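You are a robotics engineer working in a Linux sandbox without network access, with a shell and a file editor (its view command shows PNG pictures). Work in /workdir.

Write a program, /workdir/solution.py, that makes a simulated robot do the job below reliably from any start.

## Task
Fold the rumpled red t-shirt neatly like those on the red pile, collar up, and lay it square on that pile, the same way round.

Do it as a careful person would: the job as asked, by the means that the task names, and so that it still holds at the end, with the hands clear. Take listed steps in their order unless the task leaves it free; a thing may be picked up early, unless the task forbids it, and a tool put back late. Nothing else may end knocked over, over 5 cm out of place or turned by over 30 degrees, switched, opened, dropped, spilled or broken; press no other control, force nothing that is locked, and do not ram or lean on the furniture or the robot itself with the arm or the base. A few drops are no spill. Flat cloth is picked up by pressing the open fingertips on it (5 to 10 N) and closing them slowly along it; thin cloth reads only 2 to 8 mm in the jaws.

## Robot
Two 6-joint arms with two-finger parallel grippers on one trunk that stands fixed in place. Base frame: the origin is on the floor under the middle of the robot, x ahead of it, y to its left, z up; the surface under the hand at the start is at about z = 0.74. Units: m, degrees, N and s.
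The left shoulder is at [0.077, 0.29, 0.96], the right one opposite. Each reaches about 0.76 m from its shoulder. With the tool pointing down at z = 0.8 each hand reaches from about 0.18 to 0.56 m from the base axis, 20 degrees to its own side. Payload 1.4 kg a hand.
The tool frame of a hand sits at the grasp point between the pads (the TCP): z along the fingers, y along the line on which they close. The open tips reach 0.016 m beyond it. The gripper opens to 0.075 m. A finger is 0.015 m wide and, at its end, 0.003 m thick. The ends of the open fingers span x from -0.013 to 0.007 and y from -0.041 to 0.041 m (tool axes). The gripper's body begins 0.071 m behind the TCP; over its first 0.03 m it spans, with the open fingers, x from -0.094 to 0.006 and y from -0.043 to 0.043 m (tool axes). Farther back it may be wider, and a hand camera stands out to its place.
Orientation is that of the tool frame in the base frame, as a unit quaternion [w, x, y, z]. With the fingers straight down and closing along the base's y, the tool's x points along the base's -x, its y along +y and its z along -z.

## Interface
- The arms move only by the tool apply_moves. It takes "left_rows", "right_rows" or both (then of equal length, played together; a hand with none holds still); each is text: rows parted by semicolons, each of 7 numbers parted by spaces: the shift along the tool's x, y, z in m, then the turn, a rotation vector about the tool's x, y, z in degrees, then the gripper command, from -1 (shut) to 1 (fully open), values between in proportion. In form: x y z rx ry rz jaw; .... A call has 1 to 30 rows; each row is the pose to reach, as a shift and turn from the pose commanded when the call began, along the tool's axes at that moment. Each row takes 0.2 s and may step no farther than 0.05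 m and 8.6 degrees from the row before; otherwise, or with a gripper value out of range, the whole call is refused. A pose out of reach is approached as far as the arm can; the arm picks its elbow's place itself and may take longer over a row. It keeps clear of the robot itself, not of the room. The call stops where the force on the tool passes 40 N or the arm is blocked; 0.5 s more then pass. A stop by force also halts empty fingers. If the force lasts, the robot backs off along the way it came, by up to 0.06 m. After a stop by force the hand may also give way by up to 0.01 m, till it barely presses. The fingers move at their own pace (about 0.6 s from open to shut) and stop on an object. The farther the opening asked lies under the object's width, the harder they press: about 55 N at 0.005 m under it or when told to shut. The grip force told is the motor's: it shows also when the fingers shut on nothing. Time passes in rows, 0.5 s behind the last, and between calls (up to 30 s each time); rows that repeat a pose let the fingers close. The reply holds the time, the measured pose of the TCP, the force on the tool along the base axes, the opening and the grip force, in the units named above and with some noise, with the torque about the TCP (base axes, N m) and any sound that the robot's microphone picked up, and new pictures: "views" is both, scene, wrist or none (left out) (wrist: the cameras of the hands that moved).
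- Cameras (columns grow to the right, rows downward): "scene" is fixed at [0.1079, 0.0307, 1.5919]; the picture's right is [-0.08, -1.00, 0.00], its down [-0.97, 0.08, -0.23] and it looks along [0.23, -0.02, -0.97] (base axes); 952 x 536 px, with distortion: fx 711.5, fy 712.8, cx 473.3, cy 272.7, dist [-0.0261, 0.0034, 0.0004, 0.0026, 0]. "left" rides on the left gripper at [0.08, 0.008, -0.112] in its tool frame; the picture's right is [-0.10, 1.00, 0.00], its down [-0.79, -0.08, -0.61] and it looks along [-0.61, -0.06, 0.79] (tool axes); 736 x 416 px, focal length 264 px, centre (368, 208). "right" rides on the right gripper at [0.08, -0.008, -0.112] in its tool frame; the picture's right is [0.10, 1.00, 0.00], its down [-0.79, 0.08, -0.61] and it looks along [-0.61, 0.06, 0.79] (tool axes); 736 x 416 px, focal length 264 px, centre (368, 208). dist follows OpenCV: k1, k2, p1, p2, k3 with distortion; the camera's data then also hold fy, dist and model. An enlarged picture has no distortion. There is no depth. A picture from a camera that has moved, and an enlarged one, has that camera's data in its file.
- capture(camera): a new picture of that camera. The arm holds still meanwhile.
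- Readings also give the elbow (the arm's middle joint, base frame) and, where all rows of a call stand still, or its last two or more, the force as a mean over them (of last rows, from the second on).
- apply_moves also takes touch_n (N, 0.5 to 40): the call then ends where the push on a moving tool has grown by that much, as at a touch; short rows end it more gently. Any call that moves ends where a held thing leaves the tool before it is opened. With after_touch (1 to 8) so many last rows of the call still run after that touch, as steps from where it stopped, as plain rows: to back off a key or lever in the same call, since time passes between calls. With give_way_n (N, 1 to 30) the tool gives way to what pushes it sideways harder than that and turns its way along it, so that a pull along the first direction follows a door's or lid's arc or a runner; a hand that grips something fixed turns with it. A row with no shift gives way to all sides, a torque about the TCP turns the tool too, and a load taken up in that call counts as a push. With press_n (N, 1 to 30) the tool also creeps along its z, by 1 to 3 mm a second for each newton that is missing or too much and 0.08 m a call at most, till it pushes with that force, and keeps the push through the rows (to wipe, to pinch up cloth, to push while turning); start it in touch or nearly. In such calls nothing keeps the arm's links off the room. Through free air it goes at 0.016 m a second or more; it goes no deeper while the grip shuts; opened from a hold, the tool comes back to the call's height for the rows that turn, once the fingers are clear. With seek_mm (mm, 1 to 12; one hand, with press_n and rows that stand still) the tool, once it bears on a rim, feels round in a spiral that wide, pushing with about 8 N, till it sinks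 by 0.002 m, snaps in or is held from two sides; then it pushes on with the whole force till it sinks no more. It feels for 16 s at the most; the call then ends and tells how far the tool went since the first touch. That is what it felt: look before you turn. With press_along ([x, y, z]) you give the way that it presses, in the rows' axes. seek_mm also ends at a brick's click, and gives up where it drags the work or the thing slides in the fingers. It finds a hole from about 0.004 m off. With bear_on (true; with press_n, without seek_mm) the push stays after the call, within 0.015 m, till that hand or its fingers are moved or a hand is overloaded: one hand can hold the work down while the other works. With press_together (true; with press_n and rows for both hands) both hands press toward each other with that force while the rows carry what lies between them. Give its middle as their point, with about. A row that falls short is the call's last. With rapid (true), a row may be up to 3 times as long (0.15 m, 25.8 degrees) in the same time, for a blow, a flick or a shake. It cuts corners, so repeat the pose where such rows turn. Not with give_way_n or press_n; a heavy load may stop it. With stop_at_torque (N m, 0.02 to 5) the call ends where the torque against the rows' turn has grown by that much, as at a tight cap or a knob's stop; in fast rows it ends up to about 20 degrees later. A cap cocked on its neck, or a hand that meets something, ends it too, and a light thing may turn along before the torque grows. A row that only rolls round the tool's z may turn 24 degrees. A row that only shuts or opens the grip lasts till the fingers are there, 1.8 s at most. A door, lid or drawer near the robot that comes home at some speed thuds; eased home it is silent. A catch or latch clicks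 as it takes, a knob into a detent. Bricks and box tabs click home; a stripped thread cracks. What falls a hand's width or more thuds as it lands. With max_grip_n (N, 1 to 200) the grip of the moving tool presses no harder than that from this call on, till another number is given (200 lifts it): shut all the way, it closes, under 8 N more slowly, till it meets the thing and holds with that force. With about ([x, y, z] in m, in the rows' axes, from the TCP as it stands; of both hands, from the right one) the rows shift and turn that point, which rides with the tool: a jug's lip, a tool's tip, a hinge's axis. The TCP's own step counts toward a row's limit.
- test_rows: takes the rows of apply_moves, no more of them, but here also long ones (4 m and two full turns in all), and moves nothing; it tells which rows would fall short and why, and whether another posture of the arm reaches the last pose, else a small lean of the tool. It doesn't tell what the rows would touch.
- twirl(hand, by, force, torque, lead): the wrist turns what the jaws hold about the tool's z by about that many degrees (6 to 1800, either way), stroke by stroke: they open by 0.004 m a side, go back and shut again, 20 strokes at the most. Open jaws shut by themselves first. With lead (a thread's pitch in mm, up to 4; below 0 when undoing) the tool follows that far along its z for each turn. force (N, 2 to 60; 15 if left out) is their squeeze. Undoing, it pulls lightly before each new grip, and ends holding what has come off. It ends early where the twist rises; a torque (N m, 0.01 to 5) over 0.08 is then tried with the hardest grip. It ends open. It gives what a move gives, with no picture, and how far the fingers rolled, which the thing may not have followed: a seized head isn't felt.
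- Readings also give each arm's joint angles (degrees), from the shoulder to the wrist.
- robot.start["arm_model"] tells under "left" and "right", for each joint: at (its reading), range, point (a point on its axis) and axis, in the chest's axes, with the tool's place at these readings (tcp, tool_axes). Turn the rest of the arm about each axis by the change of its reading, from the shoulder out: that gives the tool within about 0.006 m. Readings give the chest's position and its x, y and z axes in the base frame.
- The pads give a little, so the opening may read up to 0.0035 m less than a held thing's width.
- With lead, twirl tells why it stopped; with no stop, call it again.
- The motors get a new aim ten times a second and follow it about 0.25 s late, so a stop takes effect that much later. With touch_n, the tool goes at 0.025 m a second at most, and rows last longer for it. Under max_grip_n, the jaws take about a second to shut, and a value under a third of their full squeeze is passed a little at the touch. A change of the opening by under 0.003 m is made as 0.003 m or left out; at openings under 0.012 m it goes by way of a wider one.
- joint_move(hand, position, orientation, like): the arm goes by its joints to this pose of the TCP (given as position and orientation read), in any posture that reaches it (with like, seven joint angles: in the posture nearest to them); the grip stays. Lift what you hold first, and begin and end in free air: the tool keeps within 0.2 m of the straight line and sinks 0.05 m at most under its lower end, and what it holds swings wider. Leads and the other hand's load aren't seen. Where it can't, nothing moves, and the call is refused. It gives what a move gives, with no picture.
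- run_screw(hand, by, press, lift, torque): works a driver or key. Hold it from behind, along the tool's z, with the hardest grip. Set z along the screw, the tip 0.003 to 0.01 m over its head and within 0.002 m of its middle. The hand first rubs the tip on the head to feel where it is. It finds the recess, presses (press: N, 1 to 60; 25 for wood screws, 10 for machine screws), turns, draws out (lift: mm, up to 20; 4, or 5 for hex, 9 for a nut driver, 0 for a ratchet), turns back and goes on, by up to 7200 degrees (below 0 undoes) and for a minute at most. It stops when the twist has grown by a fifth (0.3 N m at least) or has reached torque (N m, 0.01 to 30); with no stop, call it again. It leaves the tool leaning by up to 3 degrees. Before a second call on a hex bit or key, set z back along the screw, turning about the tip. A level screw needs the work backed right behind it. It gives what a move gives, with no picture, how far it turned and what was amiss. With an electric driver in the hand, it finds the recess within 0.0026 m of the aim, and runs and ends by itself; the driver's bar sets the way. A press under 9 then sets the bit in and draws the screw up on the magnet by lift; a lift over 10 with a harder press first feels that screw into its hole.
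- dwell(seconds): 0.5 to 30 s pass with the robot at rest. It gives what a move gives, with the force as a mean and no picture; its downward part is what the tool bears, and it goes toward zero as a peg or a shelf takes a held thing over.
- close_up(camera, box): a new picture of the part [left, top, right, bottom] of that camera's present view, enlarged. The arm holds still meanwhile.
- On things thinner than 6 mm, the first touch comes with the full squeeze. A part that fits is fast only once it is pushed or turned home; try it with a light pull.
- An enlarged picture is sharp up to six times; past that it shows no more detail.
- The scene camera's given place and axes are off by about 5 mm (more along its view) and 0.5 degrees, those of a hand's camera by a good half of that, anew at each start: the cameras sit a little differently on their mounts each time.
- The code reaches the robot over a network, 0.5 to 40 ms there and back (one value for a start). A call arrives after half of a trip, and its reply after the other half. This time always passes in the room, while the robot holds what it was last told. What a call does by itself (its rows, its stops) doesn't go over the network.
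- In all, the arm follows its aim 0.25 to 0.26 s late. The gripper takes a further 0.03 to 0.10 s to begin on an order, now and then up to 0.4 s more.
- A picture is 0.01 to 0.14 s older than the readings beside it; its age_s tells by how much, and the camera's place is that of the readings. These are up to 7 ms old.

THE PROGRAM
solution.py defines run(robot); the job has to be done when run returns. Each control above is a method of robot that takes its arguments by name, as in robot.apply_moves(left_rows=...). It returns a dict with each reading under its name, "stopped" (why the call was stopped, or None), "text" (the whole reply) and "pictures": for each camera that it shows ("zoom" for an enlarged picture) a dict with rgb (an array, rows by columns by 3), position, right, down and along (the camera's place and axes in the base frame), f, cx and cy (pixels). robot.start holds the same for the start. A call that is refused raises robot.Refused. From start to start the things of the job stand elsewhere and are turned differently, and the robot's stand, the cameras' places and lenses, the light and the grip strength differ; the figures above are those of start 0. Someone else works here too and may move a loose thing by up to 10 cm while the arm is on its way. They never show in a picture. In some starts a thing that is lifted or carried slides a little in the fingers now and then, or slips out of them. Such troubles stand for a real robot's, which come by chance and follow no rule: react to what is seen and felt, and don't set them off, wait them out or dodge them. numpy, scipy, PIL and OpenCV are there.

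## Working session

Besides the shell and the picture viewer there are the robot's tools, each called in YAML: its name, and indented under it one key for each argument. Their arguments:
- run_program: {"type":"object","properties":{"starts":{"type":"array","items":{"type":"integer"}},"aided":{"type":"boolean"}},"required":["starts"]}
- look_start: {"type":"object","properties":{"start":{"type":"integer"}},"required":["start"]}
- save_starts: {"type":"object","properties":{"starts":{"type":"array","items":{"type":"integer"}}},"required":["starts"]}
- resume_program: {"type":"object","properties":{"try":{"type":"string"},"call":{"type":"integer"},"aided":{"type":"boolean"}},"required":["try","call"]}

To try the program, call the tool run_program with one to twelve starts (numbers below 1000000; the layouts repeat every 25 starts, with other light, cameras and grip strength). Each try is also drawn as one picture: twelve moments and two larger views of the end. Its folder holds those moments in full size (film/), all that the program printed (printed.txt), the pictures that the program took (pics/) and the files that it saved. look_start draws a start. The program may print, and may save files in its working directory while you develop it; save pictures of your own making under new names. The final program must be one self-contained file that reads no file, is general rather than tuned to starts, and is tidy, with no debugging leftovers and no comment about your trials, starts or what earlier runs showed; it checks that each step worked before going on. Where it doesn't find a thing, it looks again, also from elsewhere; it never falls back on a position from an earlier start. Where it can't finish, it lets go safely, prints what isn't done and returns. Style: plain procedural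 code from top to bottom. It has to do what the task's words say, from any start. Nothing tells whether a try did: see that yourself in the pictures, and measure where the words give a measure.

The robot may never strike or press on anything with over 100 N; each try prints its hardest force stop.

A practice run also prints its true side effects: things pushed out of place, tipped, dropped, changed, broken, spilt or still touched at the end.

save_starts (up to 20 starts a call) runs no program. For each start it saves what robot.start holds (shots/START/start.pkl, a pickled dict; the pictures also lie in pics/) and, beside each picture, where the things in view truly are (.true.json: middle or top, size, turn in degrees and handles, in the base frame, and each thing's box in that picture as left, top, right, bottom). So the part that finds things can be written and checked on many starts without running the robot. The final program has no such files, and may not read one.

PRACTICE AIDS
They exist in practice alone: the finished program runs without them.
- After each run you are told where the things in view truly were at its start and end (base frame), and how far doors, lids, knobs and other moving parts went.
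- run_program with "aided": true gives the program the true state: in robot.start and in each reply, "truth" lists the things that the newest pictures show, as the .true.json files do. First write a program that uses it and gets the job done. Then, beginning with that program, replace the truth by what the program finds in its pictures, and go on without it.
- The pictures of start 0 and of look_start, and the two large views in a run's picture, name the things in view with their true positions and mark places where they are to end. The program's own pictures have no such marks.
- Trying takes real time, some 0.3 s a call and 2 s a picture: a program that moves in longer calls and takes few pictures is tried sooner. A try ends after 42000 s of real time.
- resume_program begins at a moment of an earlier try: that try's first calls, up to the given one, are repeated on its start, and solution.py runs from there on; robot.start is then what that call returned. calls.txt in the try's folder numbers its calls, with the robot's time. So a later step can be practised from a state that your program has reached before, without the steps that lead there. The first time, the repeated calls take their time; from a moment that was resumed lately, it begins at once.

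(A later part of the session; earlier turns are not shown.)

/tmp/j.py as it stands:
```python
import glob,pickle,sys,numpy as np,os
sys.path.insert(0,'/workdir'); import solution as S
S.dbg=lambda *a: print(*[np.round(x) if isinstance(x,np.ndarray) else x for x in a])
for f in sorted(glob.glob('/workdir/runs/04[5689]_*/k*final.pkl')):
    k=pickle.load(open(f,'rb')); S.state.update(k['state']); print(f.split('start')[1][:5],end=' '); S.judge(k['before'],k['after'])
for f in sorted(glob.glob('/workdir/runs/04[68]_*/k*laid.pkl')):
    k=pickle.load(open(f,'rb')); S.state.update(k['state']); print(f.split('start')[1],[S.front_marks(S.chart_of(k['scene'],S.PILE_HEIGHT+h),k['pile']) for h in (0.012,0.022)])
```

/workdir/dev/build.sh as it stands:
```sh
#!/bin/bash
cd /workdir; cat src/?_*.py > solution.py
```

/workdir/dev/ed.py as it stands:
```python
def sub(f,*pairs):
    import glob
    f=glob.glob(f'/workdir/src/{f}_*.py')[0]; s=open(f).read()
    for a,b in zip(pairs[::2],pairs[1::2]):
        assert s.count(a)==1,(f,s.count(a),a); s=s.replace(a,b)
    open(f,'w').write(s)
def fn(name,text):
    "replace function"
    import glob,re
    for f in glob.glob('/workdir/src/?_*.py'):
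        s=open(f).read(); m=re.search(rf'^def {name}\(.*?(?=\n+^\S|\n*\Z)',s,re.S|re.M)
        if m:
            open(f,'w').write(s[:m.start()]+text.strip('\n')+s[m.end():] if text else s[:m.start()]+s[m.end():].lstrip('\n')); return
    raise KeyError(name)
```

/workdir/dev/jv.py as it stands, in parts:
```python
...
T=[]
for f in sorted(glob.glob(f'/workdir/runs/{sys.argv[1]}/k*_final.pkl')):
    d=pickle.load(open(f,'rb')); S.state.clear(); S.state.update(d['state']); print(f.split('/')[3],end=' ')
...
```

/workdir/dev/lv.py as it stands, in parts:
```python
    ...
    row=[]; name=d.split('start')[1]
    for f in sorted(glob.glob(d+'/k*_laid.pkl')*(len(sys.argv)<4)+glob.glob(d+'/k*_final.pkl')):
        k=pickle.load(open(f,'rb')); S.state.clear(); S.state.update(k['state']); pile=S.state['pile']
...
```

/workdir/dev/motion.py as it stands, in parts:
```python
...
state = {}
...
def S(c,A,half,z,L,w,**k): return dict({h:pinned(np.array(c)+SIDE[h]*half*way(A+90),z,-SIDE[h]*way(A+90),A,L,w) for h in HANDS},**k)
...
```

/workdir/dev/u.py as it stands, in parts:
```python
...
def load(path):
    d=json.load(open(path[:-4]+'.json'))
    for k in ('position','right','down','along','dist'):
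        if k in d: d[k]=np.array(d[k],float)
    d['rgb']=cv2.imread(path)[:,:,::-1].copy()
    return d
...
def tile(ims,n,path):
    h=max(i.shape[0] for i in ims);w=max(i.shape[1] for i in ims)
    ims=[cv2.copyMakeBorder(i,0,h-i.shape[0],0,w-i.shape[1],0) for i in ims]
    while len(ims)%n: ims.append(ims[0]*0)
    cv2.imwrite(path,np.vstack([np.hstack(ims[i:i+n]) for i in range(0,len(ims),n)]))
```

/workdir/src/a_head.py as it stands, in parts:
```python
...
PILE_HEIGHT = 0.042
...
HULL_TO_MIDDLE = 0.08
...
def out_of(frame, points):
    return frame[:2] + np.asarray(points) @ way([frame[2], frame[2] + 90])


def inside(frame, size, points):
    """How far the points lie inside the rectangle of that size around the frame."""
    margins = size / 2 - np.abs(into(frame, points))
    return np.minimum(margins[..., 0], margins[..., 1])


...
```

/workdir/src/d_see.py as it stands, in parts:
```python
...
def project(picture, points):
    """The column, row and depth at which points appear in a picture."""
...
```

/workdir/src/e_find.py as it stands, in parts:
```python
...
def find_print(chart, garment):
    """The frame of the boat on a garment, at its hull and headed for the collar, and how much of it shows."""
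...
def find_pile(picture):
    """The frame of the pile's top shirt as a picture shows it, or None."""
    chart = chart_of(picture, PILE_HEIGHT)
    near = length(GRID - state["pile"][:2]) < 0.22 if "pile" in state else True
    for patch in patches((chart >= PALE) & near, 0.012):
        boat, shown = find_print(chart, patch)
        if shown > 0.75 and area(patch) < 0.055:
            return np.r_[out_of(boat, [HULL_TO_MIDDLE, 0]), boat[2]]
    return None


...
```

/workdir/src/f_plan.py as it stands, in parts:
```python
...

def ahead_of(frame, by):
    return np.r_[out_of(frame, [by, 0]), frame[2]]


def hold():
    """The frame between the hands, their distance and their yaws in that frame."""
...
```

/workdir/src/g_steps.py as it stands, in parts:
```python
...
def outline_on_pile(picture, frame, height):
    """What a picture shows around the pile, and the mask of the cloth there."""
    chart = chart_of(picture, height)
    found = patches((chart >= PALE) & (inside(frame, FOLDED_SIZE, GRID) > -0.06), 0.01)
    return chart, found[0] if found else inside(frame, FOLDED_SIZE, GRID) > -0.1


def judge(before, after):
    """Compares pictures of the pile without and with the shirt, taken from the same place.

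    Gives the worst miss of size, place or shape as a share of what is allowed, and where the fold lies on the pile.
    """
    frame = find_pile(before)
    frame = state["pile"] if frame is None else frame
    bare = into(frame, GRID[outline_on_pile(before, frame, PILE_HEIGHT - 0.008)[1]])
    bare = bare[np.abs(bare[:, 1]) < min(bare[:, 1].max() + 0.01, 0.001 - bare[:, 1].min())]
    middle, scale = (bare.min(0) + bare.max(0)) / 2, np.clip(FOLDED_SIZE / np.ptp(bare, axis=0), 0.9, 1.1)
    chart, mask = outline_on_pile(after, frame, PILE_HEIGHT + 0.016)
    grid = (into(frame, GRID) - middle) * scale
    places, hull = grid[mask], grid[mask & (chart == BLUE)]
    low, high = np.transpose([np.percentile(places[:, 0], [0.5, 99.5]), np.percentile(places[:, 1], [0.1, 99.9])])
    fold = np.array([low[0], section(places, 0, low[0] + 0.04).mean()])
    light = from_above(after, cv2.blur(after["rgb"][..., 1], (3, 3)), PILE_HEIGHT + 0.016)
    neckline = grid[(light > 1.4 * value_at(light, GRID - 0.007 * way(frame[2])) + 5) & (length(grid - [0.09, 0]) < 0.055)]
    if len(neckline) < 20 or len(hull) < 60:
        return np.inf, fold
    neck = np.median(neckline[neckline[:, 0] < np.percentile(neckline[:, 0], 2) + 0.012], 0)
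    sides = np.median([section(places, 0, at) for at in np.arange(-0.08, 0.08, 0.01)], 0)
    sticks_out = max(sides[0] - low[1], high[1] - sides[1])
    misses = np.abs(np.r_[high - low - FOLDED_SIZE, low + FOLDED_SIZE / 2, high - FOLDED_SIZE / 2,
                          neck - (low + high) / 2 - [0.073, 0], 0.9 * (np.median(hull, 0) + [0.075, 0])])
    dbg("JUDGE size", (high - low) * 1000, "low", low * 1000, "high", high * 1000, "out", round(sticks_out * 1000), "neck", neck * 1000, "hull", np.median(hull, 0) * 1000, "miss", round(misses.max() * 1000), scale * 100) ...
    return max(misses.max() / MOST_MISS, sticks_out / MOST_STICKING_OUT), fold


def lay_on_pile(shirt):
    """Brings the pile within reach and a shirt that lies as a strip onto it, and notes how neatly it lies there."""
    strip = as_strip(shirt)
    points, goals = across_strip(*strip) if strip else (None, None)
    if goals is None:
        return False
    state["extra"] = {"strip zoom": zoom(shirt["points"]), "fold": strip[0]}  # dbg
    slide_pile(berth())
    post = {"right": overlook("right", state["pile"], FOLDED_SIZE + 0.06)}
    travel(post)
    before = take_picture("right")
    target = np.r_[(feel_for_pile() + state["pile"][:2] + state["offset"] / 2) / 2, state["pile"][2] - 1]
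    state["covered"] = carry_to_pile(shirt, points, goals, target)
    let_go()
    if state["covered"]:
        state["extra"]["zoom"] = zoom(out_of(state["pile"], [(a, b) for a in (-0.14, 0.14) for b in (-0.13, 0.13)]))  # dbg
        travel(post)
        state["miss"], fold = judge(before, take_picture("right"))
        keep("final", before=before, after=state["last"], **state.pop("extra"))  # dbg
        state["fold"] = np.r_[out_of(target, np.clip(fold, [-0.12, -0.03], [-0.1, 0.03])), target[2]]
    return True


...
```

```bash
cd /workdir; python3 - <<'EOF'
import sys; sys.path.insert(0,'dev')
from ed import *
sub('g','''    frame = find_pile(before)
    frame = state["pile"] if frame is None else frame
''','''    boat = find_print(*outline_on_pile(before, state["pile"], PILE_HEIGHT))[0]
    frame = state["pile"] if boat is None else ahead_of(boat, HULL_TO_MIDDLE)
''')
sub('e','return np.r_[out_of(boat, [HULL_TO_MIDDLE, 0]), boat[2]]','return ahead_of(boat, HULL_TO_MIDDLE)')
sub('f','''def ahead_of(frame, by):
    return np.r_[out_of(frame, [by, 0]), frame[2]]


''','')
sub('b','''def inside(frame''','''def ahead_of(frame, by):
    return np.r_[out_of(frame, [by, 0]), frame[2]]


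def inside(frame''')
EOF
dev/build.sh; python3 /tmp/mock2.py 22 | grep JUDGE;  python3 /tmp/j.py | grep JUDGE | dev/f 190
```

```text
Traceback (most recent call last):
  File "<stdin>", line 14, in <module>
  File "/workdir/dev/ed.py", line 5, in sub
    assert s.count(a)==1,(f,s.count(a),a); s=s.replace(a,b)
           ^^^^^^^^^^^^^
AssertionError: ('/workdir/src/b_arm.py', 0, 'def inside(frame')
Traceback (most recent call last):
  File "/tmp/mock2.py", line 14, in <module>
    pulled=tex(R+'022_start125/pics/015_scene.png',0.006,(0.39,0.17,0),(0.4,0.05)),
           ~~~^^^^^^^^^^^^^^^^^^^^^^^^^^^^^^^^^^^^^^^^^^^^^^^^^^^^^^^^^^^^^^^^^^^^
  File "/tmp/mock2.py", line 7, in tex
    p=u.load(f); rgb=S.from_above(p,p['rgb'],z); L=np.log(cv2.GaussianBlur(rgb.astype(np.float32),(0,0),.6)+4)
  File "/workdir/dev/u.py", line 3, in load
    d=json.load(open(path[:-4]+'.json'))
                ~~~~^^^^^^^^^^^^^^^^^^^
FileNotFoundError: [Errno 2] No such file or directory: '/workdir/runs/022_start125/pics/015_scene.json'
Traceback (most recent call last):
  File "/tmp/j.py", line 5, in <module>
    k=pickle.load(open(f,'rb')); S.state.update(k['state']); print(f.split('start')[1][:5],end=' '); S.judge(k['before'],k['after'])
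                                                                                                     ~~~~~~~^^^^^^^^^^^^^^^^^^^^^^^^
  File "/workdir/solution.py", line 1317, in judge
    frame = state["pile"] if boat is None else ahead_of(boat, HULL_TO_MIDDLE)
                                               ^^^^^^^^
NameError: name 'ahead_of' is not defined
```

```bash
cd /workdir; python3 - <<'EOF'
import sys; sys.path.insert(0,'dev')
from ed import *
sub('a','''def inside(frame''','''def ahead_of(frame, by):
    return np.r_[out_of(frame, [by, 0]), frame[2]]


def inside(frame''')
EOF
dev/build.sh; grep -c "def ahead_of" solution.py; python3 /tmp/j.py | grep JUDGE | dev/f 190; python3 dev/pick.py '049_start2008/k*'; ls shots/0 shots/0/pics; find runs -name '*.png' | grep -v film.png | head; df -h /workdir | tail -1
```

```text
1
1000/ JUDGE size [213 200] low [-111 -87] high [102 113] out 10 neck [59 -26] hull [-80 -5] miss 39 [101 100]
1001/ JUDGE size [216 205] low [-111 -95] high [105 110] out 13 neck [65 -1] hull [-71 -5] miss 23 [99 98]
1005/ JUDGE size [225 189] low [-127 -101] high [98 89] out 6 neck [59 -11] hull [-84 8] miss 16 [100 98]
911/k JUDGE size [219 210] low [-117 -101] high [103 109] out 7 neck [64 -6] hull [-67 -4] miss 28 [100 99]
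913/k JUDGE size [223 194] low [-117 -91] high [106 103] out 5 neck [87 32] hull [-53 8] miss 26 [102 102]
915/k JUDGE size [217 194] low [-118 -85] high [98 109] out 12 neck [69 2] hull [-71 4] miss 18 [99 98]
1100/ JUDGE size [219 196] low [-106 -95] high [113 100] out 6 neck [76 -16] hull [-64 -3] miss 19 [102 101]
1122/ JUDGE size [233 188] low [-114 -85] high [118 103] out 7 neck [95 26] hull [-56 25] miss 23 [109 107]
1202/ JUDGE size [222 198] low [-115 -97] high [107 101] out 12 neck [82 -4] hull [-63 10] miss 16 [99 99]
1203/ JUDGE size [227 198] low [-119 -91] high [108 107] out 8 neck [69 2] hull [-76 -13] miss 16 [98 99]
1213/ JUDGE size [215 197] low [-115 -99] high [100 98] out 16 neck [78 13] hull [-67 24] miss 21 [102 100]
1306/ JUDGE size [216 184] low [-113 -92] high [103 92] out 6 neck [60 1] hull [-79 11] miss 10 [101 98]
1309/ JUDGE size [225 197] low [-114 -84] high [111 113] out 1 neck [82 36] hull [-62 55] miss 49 [102 103]
1312/ JUDGE size [221 178] low [-114 -92] high [107 86] out 2 neck [68 13] hull [-78 6] miss 16 [100 99]
1702/ JUDGE size [230 184] low [-117 -84] high [113 100] out 1 neck [84 24] hull [-70 19] miss 17 [101 99]
1715/ JUDGE size [215 203] low [-115 -85] high [100 117] out 5 neck [65 3] hull [-80 10] miss 26 [100 100]
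1715/ JUDGE size [227 192] low [-117 -93] high [111 99] out 10 neck [67 -7] hull [-75 4] miss 10 [100 100]
2008/ JUDGE size [230 199] low [-116 -97] high [114 103] out 5 neck [71 23] hull [-69 6] miss 20 [103 103]
2013/ JUDGE size [236 194] low [-116 -94] high [120 100] out 9 neck [69 10] hull [-70 11] miss 14 [103 103]
2013/ JUDGE size [226 196] low [-115 -89] high [110 108] out 6 neck [79 9] hull [-62 22] miss 19 [103 103]
2014/ JUDGE size [233 209] low [-113 -88] high [120 121] out 2 neck [83 23] hull [-57 14] miss 30 [91 96]
2020/ JUDGE size [232 199] low [-115 -105] high [117 95] out 14 neck [74 13] hull [-68 8] miss 18 [95 95]
2020/ JUDGE size [240 207] low [-115 -97] high [125 110] out 16 neck [70 2] hull [-65 26] miss 25 [96 95]
2022/ JUDGE size [247 200] low [-114 -95] high [133 105] out 3 neck [73 8] hull [-64 3] miss 25 [109 106]

049_start2008: 01 open_h 0s | 03 open_h 0s | 05 shake_ 0s | 07 spread 0s | 10 smooth 0s | 13 fold_s 0s | 16 lay_on 1s | shots/0:
pics
start.pkl

shots/0/pics:
000_left.json
000_left.png
000_left.true.json
000_right.json
000_right.png
000_right.true.json
000_scene.json
000_scene.png
000_scene.true.json
runs/004_start0/pics/001_scene.png
runs/004_start0/pics/003_zoom.png
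runs/004_start0/pics/002_zoom.png
/dev/vda        252G  5.4G   76G   7% /
```

run_program:
  starts: [3014,3019,3022,3009,3020,3711]

```text
start 3014: the program ran to its end; ended at 633 s after 367 calls; force stops 0; side effects: none; picture: runs/050_start3014/film.png
truly, at the start (base frame, m): red t-shirt middle [0.464, 0.276, 0.762], its own corners (two of the hem, then the upper outer ends) [[0.437, 0.227, 0.743], [0.463, 0.283, 0.742], [0.527, 0.246, 0.741], [0.359, 0.342, 0.741]], the middle of its top edge [0.479, 0.332, 0.742], 22% lying open; folded red t-shirt middle [0.658, 0.026, 0.771], turned -44.0 degrees; folded red t-shirt middle [0.671, 0.028, 0.75], turned -46.0 degrees
truly, at the end (base frame, m): red t-shirt middle [0.632, 0.025, 0.795], its own corners (two of the hem, then the upper outer ends) [[0.634, 0.138, 0.785], [0.722, 0.057, 0.789], [0.688, 0.091, 0.783], [0.674, 0.049, 0.786]], the middle of its top edge [0.731, 0.082, 0.783], 29% lying open
truly, parts that move: flat card box inner wall turns from 90 (shut) to 0 (open) degrees: -0 at the start, -0 to -0 on the way, -0 at the end; flat card box wall top turns from 90 (shut) to 0 (open) degrees: -0 at the start, -0 to -0 on the way, -0 at the end; flat card box left front ear turns from 90 (shut) to 0 (open) degrees: -0 at the start, -0 to -0 on the way, -0 at the end
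Not done: time.

start 3019: the program ran to its end; ended at 149 s after 92 calls; force stops 0; side effects: none; picture: runs/050_start3019/film.png
truly, at the start (base frame, m): red t-shirt middle [0.498, 0.231, 0.762], its own corners (two of the hem, then the upper outer ends) [[0.47, 0.182, 0.743], [0.497, 0.238, 0.742], [0.561, 0.2, 0.741], [0.394, 0.298, 0.742]], the middle of its top edge [0.514, 0.286, 0.742], 22% lying open; folded red t-shirt middle [0.658, 0.026, 0.771], turned -44.0 degrees
truly, at the end (base frame, m): red t-shirt middle [0.643, 0.021, 0.799], its own corners (two of the hem, then the upper outer ends) [[0.683, 0.099, 0.783], [0.744, 0.002, 0.797], [0.604, 0.065, 0.797], [0.717, 0.029, 0.795]], the middle of its top edge [0.728, 0.104, 0.783], 26% lying open
truly, parts that move: flat card box right front ear turns from 90 (shut) to 0 (open) degrees: -0 at the start, -0 to -0 on the way, -0 at the end; flat card box inner wall turns from 90 (shut) to 0 (open) degrees: -0 at the start, -0 to -0 on the way, -0 at the end; flat card box wall top turns from 90 (shut) to 0 (open) degrees: -0 at the start, -0 to -0 on the way, -0 at the end; flat card box front wall turns from 90 (shut) to 0 (open) degrees: -0 at the start, -0 to -0 on the way, -0 at the end; flat card box left front ear turns from 90 (shut) to 0 (open) degrees: -0 at the start, -0 to -0 on the way, -0 at the end
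Done: the shirt lies folded on the pile.

start 3022: the program ran to its end; ended at 566 s after 340 calls; force stops 0; side effects: none; picture: runs/050_start3022/film.png
truly, at the start (base frame, m): red t-shirt middle [0.375, 0.265, 0.762], its own corners (two of the hem, then the upper outer ends) [[0.354, 0.214, 0.743], [0.374, 0.272, 0.742], [0.441, 0.243, 0.741], [0.264, 0.319, 0.741]], the middle of its top edge [0.384, 0.322, 0.742], 22% lying open; folded red t-shirt middle [0.587, 0.026, 0.771], turned -44.0 degrees; folded red t-shirt middle [0.6, 0.028, 0.75], turned -46.0 degrees
truly, at the end (base frame, m): red t-shirt middle [0.57, 0.017, 0.802], its own corners (two of the hem, then the upper outer ends) [[0.59, 0.17, 0.786], [0.681, 0.032, 0.793], [0.567, 0.07, 0.811], [0.599, 0.066, 0.792]], the middle of its top edge [0.62, 0.084, 0.802], 26% lying open
truly, parts that move: flat card box inner wall turns from 90 (shut) to 0 (open) degrees: -0 at the start, -0 to -0 on the way, -0 at the end; flat card box wall top turns from 90 (shut) to 0 (open) degrees: -0 at the start, -0 to -0 on the way, -0 at the end; flat card box front wall turns from 90 (shut) to 0 (open) degrees: -0 at the start, -0 to -0 on the way, -0 at the end; flat card box left front ear turns from 90 (shut) to 0 (open) degrees: -0 at the start, -0 to -0 on the way, -0 at the end
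Done: the shirt lies folded on the pile.

start 3009: the program ran to its end; ended at 156 s after 92 calls; force stops 0; side effects: none; picture: runs/050_start3009/film.png
truly, at the start (base frame, m): red t-shirt middle [0.493, 0.259, 0.762], its own corners (two of the hem, then the upper outer ends) [[0.466, 0.211, 0.743], [0.493, 0.266, 0.742], [0.556, 0.229, 0.741], [0.39, 0.326, 0.742]], the middle of its top edge [0.51, 0.315, 0.742], 22% lying open; folded red t-shirt middle [0.658, 0.026, 0.771], turned -44.0 degrees
truly, at the end (base frame, m): red t-shirt middle [0.64, 0.036, 0.802], its own corners (two of the hem, then the upper outer ends) [[0.672, 0.136, 0.786], [0.761, 0.054, 0.788], [0.622, 0.098, 0.813], [0.674, 0.043, 0.793]], the middle of its top edge [0.691, 0.124, 0.788], 24% lying open
truly, parts that move: flat card box inner wall turns from 90 (shut) to 0 (open) degrees: -0 at the start, -0 to -0 on the way, -0 at the end; flat card box wall top turns from 90 (shut) to 0 (open) degrees: -0 at the start, -0 to -0 on the way, -0 at the end; flat card box front wall turns from 90 (shut) to 0 (open) degrees: -0 at the start, -0 to -0 on the way, -0 at the end; flat card box left front ear turns from 90 (shut) to 0 (open) degrees: -0 at the start, -0 to -0 on the way, -0 at the end
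Done: the shirt lies folded on the pile.

start 3020: the program ran to its end; ended at 156 s after 95 calls; force stops 0; side effects: none; picture: runs/050_start3020/film.png
truly, at the start (base frame, m): red t-shirt middle [0.385, -0.122, 0.762], its own corners (two of the hem, then the upper outer ends) [[0.329, -0.129, 0.743], [0.39, -0.118, 0.742], [0.397, -0.191, 0.741], [0.377, 0.001, 0.742]], the middle of its top edge [0.439, -0.103, 0.742], 22% lying open; folded red t-shirt middle [0.433, -0.397, 0.771], turned -89.0 degrees; folded red t-shirt middle [0.444, -0.404, 0.75], turned -91.0 degrees
truly, at the end (base frame, m): red t-shirt middle [0.419, -0.4, 0.798], its own corners (two of the hem, then the upper outer ends) [[0.51, -0.392, 0.792], [0.522, -0.462, 0.789], [0.455, -0.37, 0.79], [0.456, -0.464, 0.802]], the middle of its top edge [0.519, -0.413, 0.79], 23% lying open; bolt pack middle [0.33, -0.647, 0.748], turned -83.0 degrees; fuse pack middle [0.405, -0.647, 0.748], turned -95.0 degrees; flat card box right front ear middle [0.291, -0.82, 0.741], turned to -0.0 degrees (shut 90.0, open 0.0); folded red t-shirt middle [0.425, -0.4, 0.771], turned -94.0 degrees; folded red t-shirt middle [0.437, -0.405, 0.75], turned -95.0 degrees; flat card box inner wall middle [0.41, -0.757, 0.741], turned to -0.0 degrees (shut 90.0, open 0.0); balancer pack middle [0.485, -0.647, 0.749], turned -86.0 degrees; flat card box wall top middle [0.41, -0.788, 0.741], turned to -0.0 degrees (shut 90.0, open 0.0); flat card box front wall middle [0.41, -0.819, 0.741], turned to -0.0 degrees (shut 90.0, open 0.0); flat card box right side middle [0.291, -0.92, 0.741], turned to -0.0 degrees (shut 90.0, open 0.0)
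truly, parts that move: flat card box inner wall turns from 90 (shut) to 0 (open) degrees: -0 at the start, -0 to -0 on the way, -0 at the end; flat card box right front ear turns from 90 (shut) to 0 (open) degrees: -0 at the start, -0 to -0 on the way, -0 at the end; flat card box wall top turns from 90 (shut) to 0 (open) degrees: -0 at the start, -0 to -0 on the way, -0 at the end; flat card box front wall turns from 90 (shut) to 0 (open) degrees: -0 at the start, -0 to -0 on the way, -0 at the end; flat card box right side turns from 90 (shut) to 0 (open) degrees: -0 at the start, -0 to -0 on the way, -0 at the end
Done: the shirt lies folded on the pile.

start 3711: the program ran to its end; ended at 306 s after 197 calls; force stops 0; side effects: none; picture: runs/050_start3711/film.png
truly, at the start (base frame, m): red t-shirt middle [0.395, -0.041, 0.762], its own corners (two of the hem, then the upper outer ends) [[0.34, -0.054, 0.743], [0.4, -0.036, 0.742], [0.414, -0.109, 0.741], [0.375, 0.08, 0.742]], the middle of its top edge [0.447, -0.016, 0.742], 22% lying open; folded red t-shirt middle [0.433, -0.347, 0.771], turned -89.0 degrees; folded red t-shirt middle [0.444, -0.354, 0.75], turned -91.0 degrees
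truly, at the end (base frame, m): red t-shirt middle [0.425, -0.342, 0.796], its own corners (two of the hem, then the upper outer ends) [[0.522, -0.318, 0.79], [0.533, -0.377, 0.791], [0.455, -0.304, 0.791], [0.479, -0.391, 0.804]], the middle of its top edge [0.527, -0.341, 0.791], 24% lying open; bolt pack middle [0.33, -0.597, 0.748], turned -83.0 degrees; flat card box right front ear middle [0.291, -0.77, 0.741], turned to -0.0 degrees (shut 90.0, open 0.0); fuse pack middle [0.405, -0.597, 0.748], turned -95.0 degrees; flat card box inner wall middle [0.41, -0.707, 0.741], turned to -0.0 degrees (shut 90.0, open 0.0); flat card box wall top middle [0.41, -0.738, 0.741], turned to -0.0 degrees (shut 90.0, open 0.0); flat card box front wall middle [0.41, -0.769, 0.741], turned to -0.0 degrees (shut 90.0, open 0.0); flat card box right side middle [0.291, -0.87, 0.741], turned to -0.0 degrees (shut 90.0, open 0.0); balancer pack middle [0.485, -0.597, 0.749], turned -86.0 degrees; folded red t-shirt middle [0.432, -0.347, 0.771], turned -88.0 degrees; folded red t-shirt middle [0.443, -0.354, 0.75], turned -91.0 degrees
truly, parts that move: flat card box inner wall turns from 90 (shut) to 0 (open) degrees: -0 at the start, -0 to -0 on the way, -0 at the end; flat card box right front ear turns from 90 (shut) to 0 (open) degrees: -0 at the start, -0 to -0 on the way, -0 at the end; flat card box right side turns from 90 (shut) to 0 (open) degrees: -0 at the start, -0 to -0 on the way, -0 at the end; flat card box front wall turns from 90 (shut) to 0 (open) degrees: -0 at the start, -0 to -0 on the way, -0 at the end; flat card box wall top turns from 90 (shut) to 0 (open) degrees: -0 at the start, -0 to -0 on the way, -0 at the end; flat card box left front ear turns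 from 90 (shut) to 0 (open) degrees: -0 at the start, -0 to -0 on the way, -0 at the end
Done: the shirt lies folded on the pile.
```

```bash
cd /workdir; for r in runs/050_*; do echo == $r; grep -E 'SIDES|HEM|CUFFS|OPEN|marks|JUDGE|!!|ONTO|SHAKE|DRAW|slid|TAKE' $r/log.txt | dev/f 170; done; python3 dev/lv.py '050_*' 6 f
```

```text
== runs/050_start3009
[7|3.4] OPEN HEAP -175.23841706338408 [.44 .187]
[898|37.7] CUFFS {'left': ([.408 .479]) 'right': ([.561 .111])} .7759659983906959 [1 1]
[1274|61.7] HEM {'left': ([.276 .441]) 'right': ([.27  .159])} .053943424274388474
[1722|89.2] SIDES [.452 .232 -23.697] {'right': ([.572 .103]) 'left': ([.219 .246])} 5.9970570896138025 25.04034941582242
[2031|119.0] ONTO PILE [.41 .249 -60.99] [.654 .022 46.56]
[2420|136.5] marks [.045 -.002] wanted [.071 np.float64(-.0031270877668372185)]
[2602|144.4] marks [.075 .] wanted [.071 np.float64(-.0031270877668372185)]
[2645|152.2] JUDGE size [233.219 191.035] low [-115.127 -83.928] high [118.091 107.107] out 4 neck [76.311 18.005] hull [-54.423 18.566] miss 19 [102.724 101.062]
== runs/050_start3014
[6|3.2] OPEN HEAP -172.98049898697863 [.404 .21]
[923|37.6] CUFFS {'left': ([.411 .469]) 'right': ([.577 .143])} 8.761131837194007 [1 1]
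[1313|61.5] HEM {'left': ([.274 .429]) 'right': ([.283 .153])} .017011552175907406
[1750|89.0] SIDES [.453 .259 -21.73] {'right': ([.573 .136]) 'left': ([.22  .264])} 10.702848268134089 26.637464950677114
[1750|89.0] HEM {'left': ([.303 .471]) 'right': ([.197 .207])} 3.6431715843307733
[2203|115.5] SIDES [.447 .251 -27.122] {'right': ([.565 .122]) 'left': ([.222 .279])} 6.506886801490546 26.560690139906328
[2432|145.6] ONTO PILE [.39 .259 -64.085] [.657 .031 45.571]
[2436|148.1] !! arms -.002
[2768|163.2] marks [.087 -.003] wanted [.071 np.float64(.0036385913453542912)]
[2944|170.7] marks [.073 .] wanted [.071 np.float64(.0036385913453542912)]
[2975|178.4] JUDGE size [220.449 209.559] low [-117.828 -92.82] high [102.621 116.739] out 7 neck [59.527 -8.102] hull [-73.197 25.607] miss 28 [90 94.92]
[2975|178.4] TAKE OFF [.567 -.055 45.571]
[3237|202.5] CUFFS {'left': ([.516 .307]) 'right': ([.458 .128])} .3736480044670124 [0 0]
[3571|230.6] CUFFS {'left': ([.53  .438]) 'right': ([.446 .161])} .7425792119920982 [1 1]
[3745|256.6] HEM {'left': ([.227 .471]) 'right': ([.252 .191])} .06126936807577186
[3919|282.7] SIDES [.45 .259 -23.004] {'right': ([.572 .137]) 'left': ([.222 .271])} 11.18779998800451 26.836693249277364
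[3919|282.7] HEM {'left': ([.309 .478]) 'right': ([.196 .216])} 4.814453550185372
[4113|310.3] SIDES [.443 .25 -26.178] {'right': ([.559 .122]) 'left': ([.215 .277])} 5.40709112551983 26.761244490948442
[4247|338.9] ONTO PILE [.391 .249 -61.409] [.657 .03 45.822]
[4250|341.3] !! arms -.002
[4429|356.7] marks [.083 -.002] wanted [.071 np.float64(.006977606808994134)]
[4536|363.7] marks [.075 .001] wanted [.071 np.float64(.006977606808994134)]
[4562|371.4] JUDGE size [219.673 217.626] low [-116.961 -100.259] high [102.712 117.367] out 6 neck [64.079 -4.277] hull [-71.027 24.009] miss 36 [90 93.256]
[4562|371.4] TAKE OFF [.566 -.051 45.822]
[4797|394.6] CUFFS {'left': ([.523 .326]) 'right': ([.468 .141])} .4797508059599686 [0 0]
[5027|425.0] HEM {'left': ([.232 .441]) 'right': ([.216 .207])} .40493004651197095
[5223|451.9] SIDES [.448 .286 -19.954] {'right': ([.563 .169]) 'left': ([.231 .308])} 22.127559050724543 26.734385506864328
[5223|451.9] HEM {'left': ([.297 .47]) 'right': ([.214 .246])} 6.845120963378673
[5263|464.8] !! resync right [-.015 .001 .036 -.989 -.146 -3.319 -.001]
[5264|464.8] SIDES [.448 .285 -21.452] {'right': ([.564 .169]) 'left': ([.229 .313])} 23.55788804536811 26.918412457757874
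[5264|464.8] CUFFS {'left': ([.589 .374]) 'right': ([.497 .127])} 1.0776263886721318 [1 1]
[5439|490.1] CUFFS {'left': ([.535 .477]) 'right': ([.51  .157])} 4.682058623929379 [1 1]
[5604|514.5] HEM {'left': ([.227 .447]) 'right': ([.268 .163])} .07630711022829702
[5758|541.5] SIDES [.445 .257 -21.58] {'right': ([.574 .144]) 'left': ([.216 .263])} 14.641165939154124 26.884889710059173
[5758|541.5] HEM {'left': ([.292 .475]) 'right': ([.195 .209])} 4.322339280681332
[5916|568.0] SIDES [.444 .241 -26.434] {'right': ([.563 .111]) 'left': ([.222 .272])} 5.4662280159490555 26.744276559084085
[6052|597.2] ONTO PILE [.386 .259 -64.034] [.657 .032 45.857]
[6237|613.9] marks [.087 -.019] wanted [.071 np.float64(-.006458501042003524)]
[6333|621.3] marks [.071 -.013] wanted [.071 np.float64(-.006458501042003524)]
[6359|629.0] JUDGE size [218.938 221.188] low [-121.204 -107.879] high [97.734 113.309] out 15 neck [60.472 -15.637] hull [-79.697 14.295] miss 39 [90 94.273]
== runs/050_start3019
[6|3.2] OPEN HEAP -175.14138921856585 [.432 .174]
[205|14.2] !! arms -.033
[312|16.8] !! arms -.02
[351|18.0] !! arms -.022
[371|18.8] !! arms -.016
[398|19.5] !! arms -.009
[425|20.2] !! arms .001
[476|24.4] OPEN HEAP -175.6433473323111 [.444 -.024]
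[1432|58.0] CUFFS {'left': ([.378 .429]) 'right': ([.592 .234])} 137.12607512598527 [1 1]
[1432|58.0] SHAKE {'left': ([.607 .287]) 'right': ([.365 .131])} right False .08392
[1762|85.1] SIDES [.433 .379 85.764] {'left': ([.369 .542]) 'right': ([.343 .179])} 1.3317033941171947e-05 39.8674761692271
[1762|85.1] SIDES [.433 .379 85.764] {'left': ([.52  .526]) 'right': ([.481 .159])} 9.211331569980635 50.884775543111445
[2251|120.2] ONTO PILE [.436 .178 31.947] [.653 .037 46.169]
[2257|125.5] !! tight right [.462 .146 .742 -71.553 -9.382 28.495 .075] -.008
[2274|126.8] !! tight right [.461 .148 .741 -71.553 -9.382 28.495 .] -.007
[2526|137.2] marks [.075 .005] wanted [.071 np.float64(-.005249837577810984)]
[2578|145.3] JUDGE size [217.476 196.343] low [-111.71 -98.506] high [105.766 97.837] out 10 neck [76.314 5.219] hull [-63.095 18.293] miss 16 [92.473 93.124]
== runs/050_start3020
[6|2.8] OPEN HEAP 131.18171083281177 [.298 -.112]
[1129|36.4] CUFFS {'left': ([.382 .125]) 'right': ([.646 -.166])} .04178421223643223 [1 1]
[1524|58.4] HEM {'left': ([.305 .017]) 'right': ([.383 -.245])} .020626034488278534
[1844|82.0] SIDES [.49 -.033 7.107] {'left': ([.638 .073]) 'right': ([.261 .016])} .08442511257053932 .6788543683801809
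[1844|82.0] SIDES [.49 -.033 7.107] {'right': ([.638 .073]) 'left': ([.261 .016])} 15.065026726603943 3.6155348871242943
[2228|114.4] slid [.434 -.314 3.61] [.002 .003]
[2236|121.3] ONTO PILE [.469 .016 16.206] [.43 -.315 2.61]
[2532|138.8] marks [.082 -.008] wanted [.071 np.float64(-.00175434631130534)]
[2583|147.6] JUDGE size [220.68 177.744] low [-115.057 -89.691] high [105.623 88.053] out 7 neck [80.693 -10.028] hull [-68.605 6.711] miss 12 [95.585 95.669]
[2615|155.6] slid [.435 -.418 -8.713] [.001 -.022]
== runs/050_start3022
[9|3.4] OPEN HEAP -171.88395540507486 [.323 .194]
[973|40.4] CUFFS {'left': ([.269 .432]) 'right': ([.539 .179])} 7.028700542071047 [1 1]
[1504|71.0] HEM {'left': ([.25  .409]) 'right': ([.274 .133])} .0016576403796287264
[1844|100.5] SIDES [.44 .295 -23.855] {'right': ([.551 .173]) 'left': ([.22  .316])} 22.09898329072181 42.5783954740681
[1845|100.5] HEM {'left': ([.295 .503]) 'right': ([.189 .255])} 21.81479608552758
[2243|128.8] SIDES [.435 .297 -25.054] {'right': ([.546 .17]) 'left': ([.211 .323])} 18.664494093294216 42.52663732382773
[2244|128.8] CUFFS {'left': ([.583 .412]) 'right': ([.457 .099])} 37.77475212810371 [1 1]
[2537|157.5] CUFFS {'left': ([.526 .5]) 'right': ([.509 .148])} 59.26326029686174 [1 1]
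[2538|157.5] SHAKE {'left': ([.22  .472]) 'right': ([.227 .202])} right False .126112
[2798|185.9] HEM {'left': ([.245 .439]) 'right': ([.245 .159])} .0060913290911196885
[3023|213.5] SIDES [.427 .287 -25.936] {'right': ([.537 .16]) 'left': ([.212 .318])} 10.402489001538434 42.5536376055144
[3118|229.3] !! tight left [.189 .381 1.069 -43.083 30 . .] -.001
[3196|244.6] SHAKE {'left': ([.233 .375]) 'right': ([.444 .116])} right False .064832
[3481|276.3] SHAKE {'left': ([.495 .248]) 'right': ([.276 .089])} left False .095568
[3712|306.1] HEM {'left': ([.235 .472]) 'right': ([.205 .199])} 1.1253625114765469
[3885|334.6] HEM {'left': ([.295 .503]) 'right': ([.165 .256])} 61.11752603422225
[3885|334.6] CUFFS {'left': ([.307 .497]) 'right': ([.43  .099])} .01367271389551453 [1 1]
[4050|358.7] SHAKE {'left': ([.324 .412]) 'right': ([.404 .153])} right False .080812
[4211|388.8] SHAKE {'left': ([.609 .244]) 'right': ([.402 .079])} left True .12728799999999998
[4409|423.9] HEM {'left': ([.483 .506]) 'right': ([.215 .463])} 424.9848211412048
[4409|423.9] CUFFS {'left': ([.559 .244]) 'right': ([.247 .144])} 5.611187369247439 [1 1]
[4646|453.3] HEM {'left': ([.236 .483]) 'right': ([.238 .199])} .0220969241137135
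[4807|480.7] SIDES [.434 .287 -25.022] {'right': ([.532 .155]) 'left': ([.208 .315])} 8.806318417455367 42.55925604959468
[5008|521.3] ONTO PILE [.394 .272 -53.391] [.578 .02 45.612]
[5216|541.5] marks [.042 -.019] wanted [.071 np.float64(-.006735178250744727)]
[5329|548.6] marks [.104 .02] wanted [.071 np.float64(-.006735178250744727)]
[5432|555.3] marks [.077 .019] wanted [.071 np.float64(-.006735178250744727)]
[5464|563.0] JUDGE size [215.475 201.202] low [-120.096 -101.214] high [95.378 99.988] out 12 neck [65.692 -25.436] hull [-83.157 -2.474] miss 25 [108.407 106.769]
== runs/050_start3711
[6|2.8] OPEN HEAP 137.88810209031956 [.304 -.041]
[892|35.6] CUFFS {'left': ([.346 .15]) 'right': ([.627 -.106])} .01890384260439919 [1 1]
[1294|59.0] HEM {'left': ([.308 .069]) 'right': ([.383 -.194])} .026899048265532848
[1726|85.5] SIDES [.485 -.021 4.403] {'left': ([.636 .077]) 'right': ([.267 .033])} .05092457722638631 .4709467387760811
[1726|85.5] SIDES [.485 -.021 4.403] {'right': ([.636 .077]) 'left': ([.267 .033])} 15.160128128945763 3.4632527049259934
[1726|85.5] SIDES [.485 -.021 4.403] {'left': ([.65  -.074]) 'right': ([.279 -.108])} 26.668260192183446 .32979356767937607
[2126|116.3] ONTO PILE [.466 .019 16.774] [.432 -.344 .598]
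[2522|136.3] marks [.077 -.004] wanted [.071 np.float64(-.0027032064021856963)]
[2573|144.6] JUDGE size [211.825 188.546] low [-112.284 -87.302] high [99.541 101.244] out 8 neck [68.267 4.165] hull [-76.843 2.082] miss 11 [99.555 98.862]
[2573|144.6] TAKE OFF [.319 -.352 .598]
[2974|169.5] CUFFS {'left': ([.488 .033]) 'right': ([.495 -.115])} .00266818845774748 [0 0]
[3211|197.4] CUFFS {'left': ([.534 .088]) 'right': ([.619 -.066])} .0016997891614396357 [1 0]
[3491|223.2] HEM {'left': ([.273 .067]) 'right': ([.3  -.195])} .023760130650613477
[3679|247.5] SIDES [.487 -.016 5.44] {'left': ([.632 .071]) 'right': ([.261 .034])} .0707422020928693 .4774302765969875
[3679|247.5] SIDES [.487 -.016 5.44] {'right': ([.632 .071]) 'left': ([.261 .034])} 10.244793689770413 3.4522516323274144
[3679|247.5] SIDES [.487 -.016 5.44] {'left': ([.646 -.08]) 'right': ([.275 -.103])} 27.058896738762957 .338199859523831
[3679|247.5] SIDES [.487 -.016 5.44] {'right': ([.646 -.08]) 'left': ([.275 -.103])} 26.657129411583256 3.360173957406185
[3831|276.1] ONTO PILE [.471 .021 16.433] [.432 -.344 .534]
[4058|295.8] marks [.073 -.006] wanted [.071 np.float64(-.006032804234559242)]
[4088|304.0] JUDGE size [214.134 182.888] low [-113.09 -83.735] high [101.044 99.153] out 10 neck [66.223 4.251] hull [-78.737 5.178] miss 10 [99.544 98.861]
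```

View /workdir/pics/a.png

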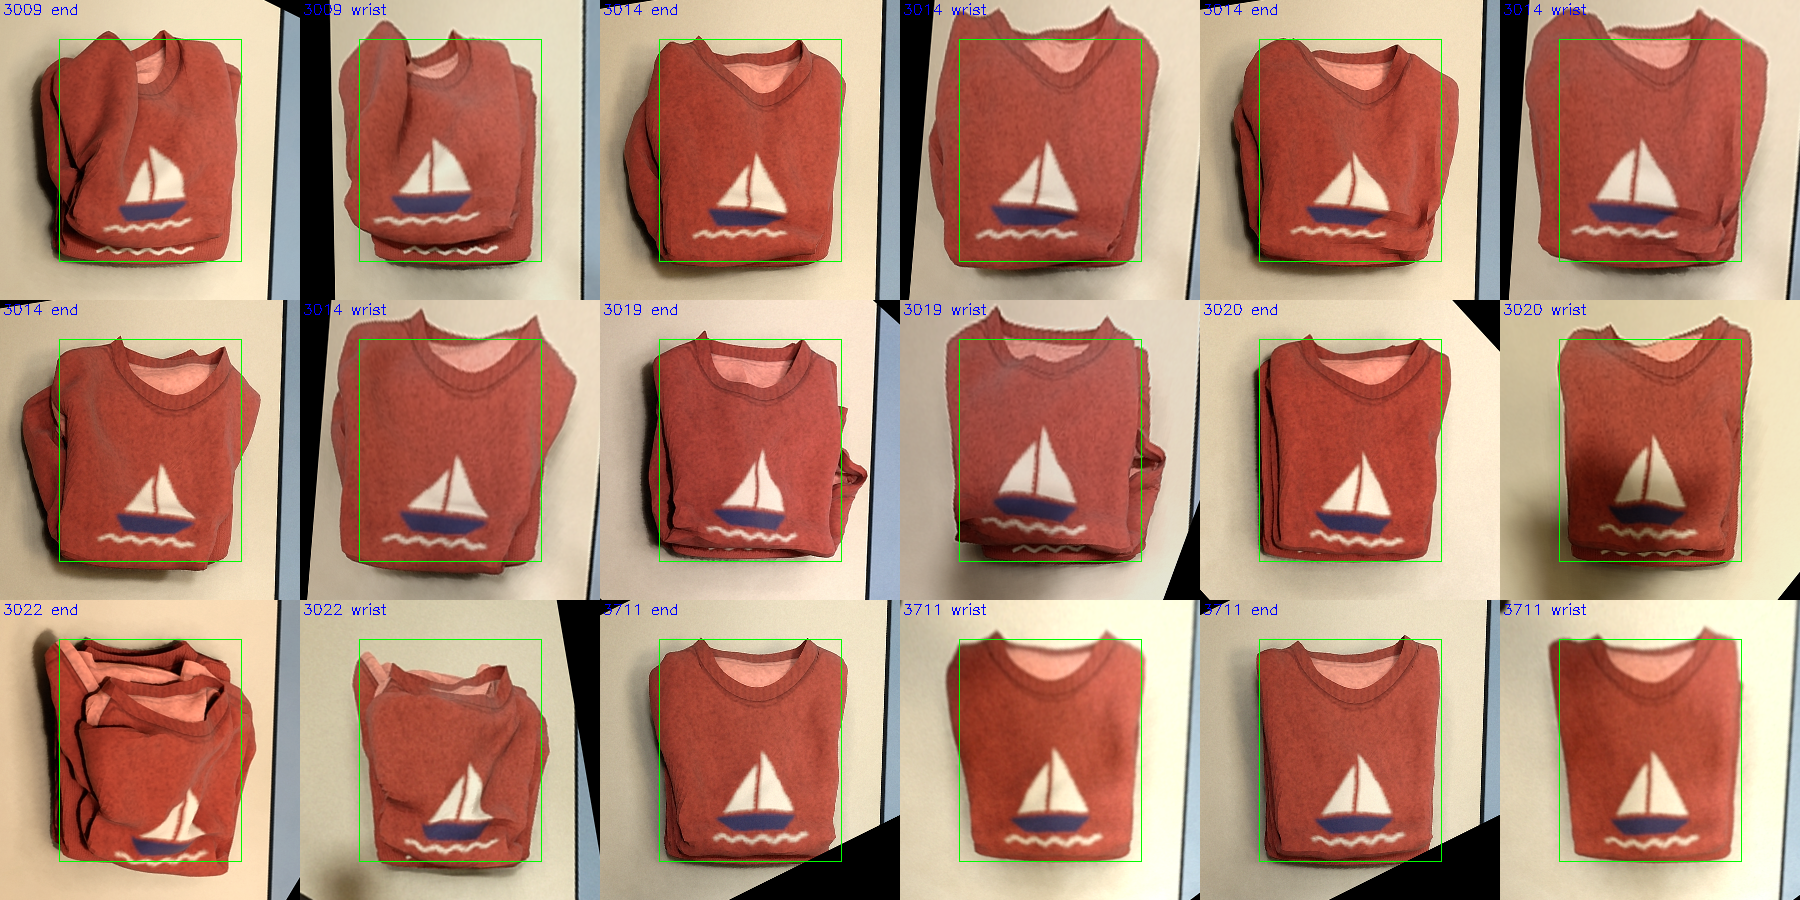

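```bash
cd /workdir; cat > dev/st.py <<'EOF'
"""st.py glob: per lay: strip zoom, held lays, end"""
import sys,glob,pickle; sys.path.insert(0,'/workdir'); sys.path.insert(0,'/workdir/dev')
import numpy as np, cv2, solution as S, u
def top(p,fr,z,H=440,W=300,res=.001):
    g=np.stack(np.meshgrid((H/2-np.arange(H))*res,(W/2-np.arange(W))*res,indexing='ij'),-1)
    c,r,_=S.project(p,np.dstack([S.out_of(fr,g),np.full((H,W),S.TABLE+z)]))
    return cv2.remap(p['rgb'],c.astype(np.float32),r.astype(np.float32),cv2.INTER_CUBIC)[...,::-1].copy()
T=[]; n=int(sys.argv[2])
for d in sorted(sum([glob.glob(f'/workdir/runs/{g}') for g in sys.argv[1].split(',')],[])):
    name=d.split('start')[1]; row=[]
    for f in sorted(glob.glob(d+'/k*_laid.pkl')+glob.glob(d+'/k*_final.pkl')):
        k=pickle.load(open(f,'rb')); S.state.clear(); S.state.update(k['state']); pile=S.state['pile']
        if 'scene' in k: row.append(top(k['scene'],pile,0.058))
        else:
            s=top(k['strip zoom'],k['fold'],0.006) if k.get('strip zoom') else row[0]*0
            cv2.putText(s,name,(2,14),0,0.5,(255,0,0),1)
            T+=[s,row[0],row[-1],top(k['zoom'],pile,0.058) if k.get('zoom') else row[0]*0]; row=[]
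u.tile(T,n,'/workdir/pics/a.png')
EOF
python3 dev/st.py '050_start30[01]*,050_start3022' 8
```

```text
(no output)
```

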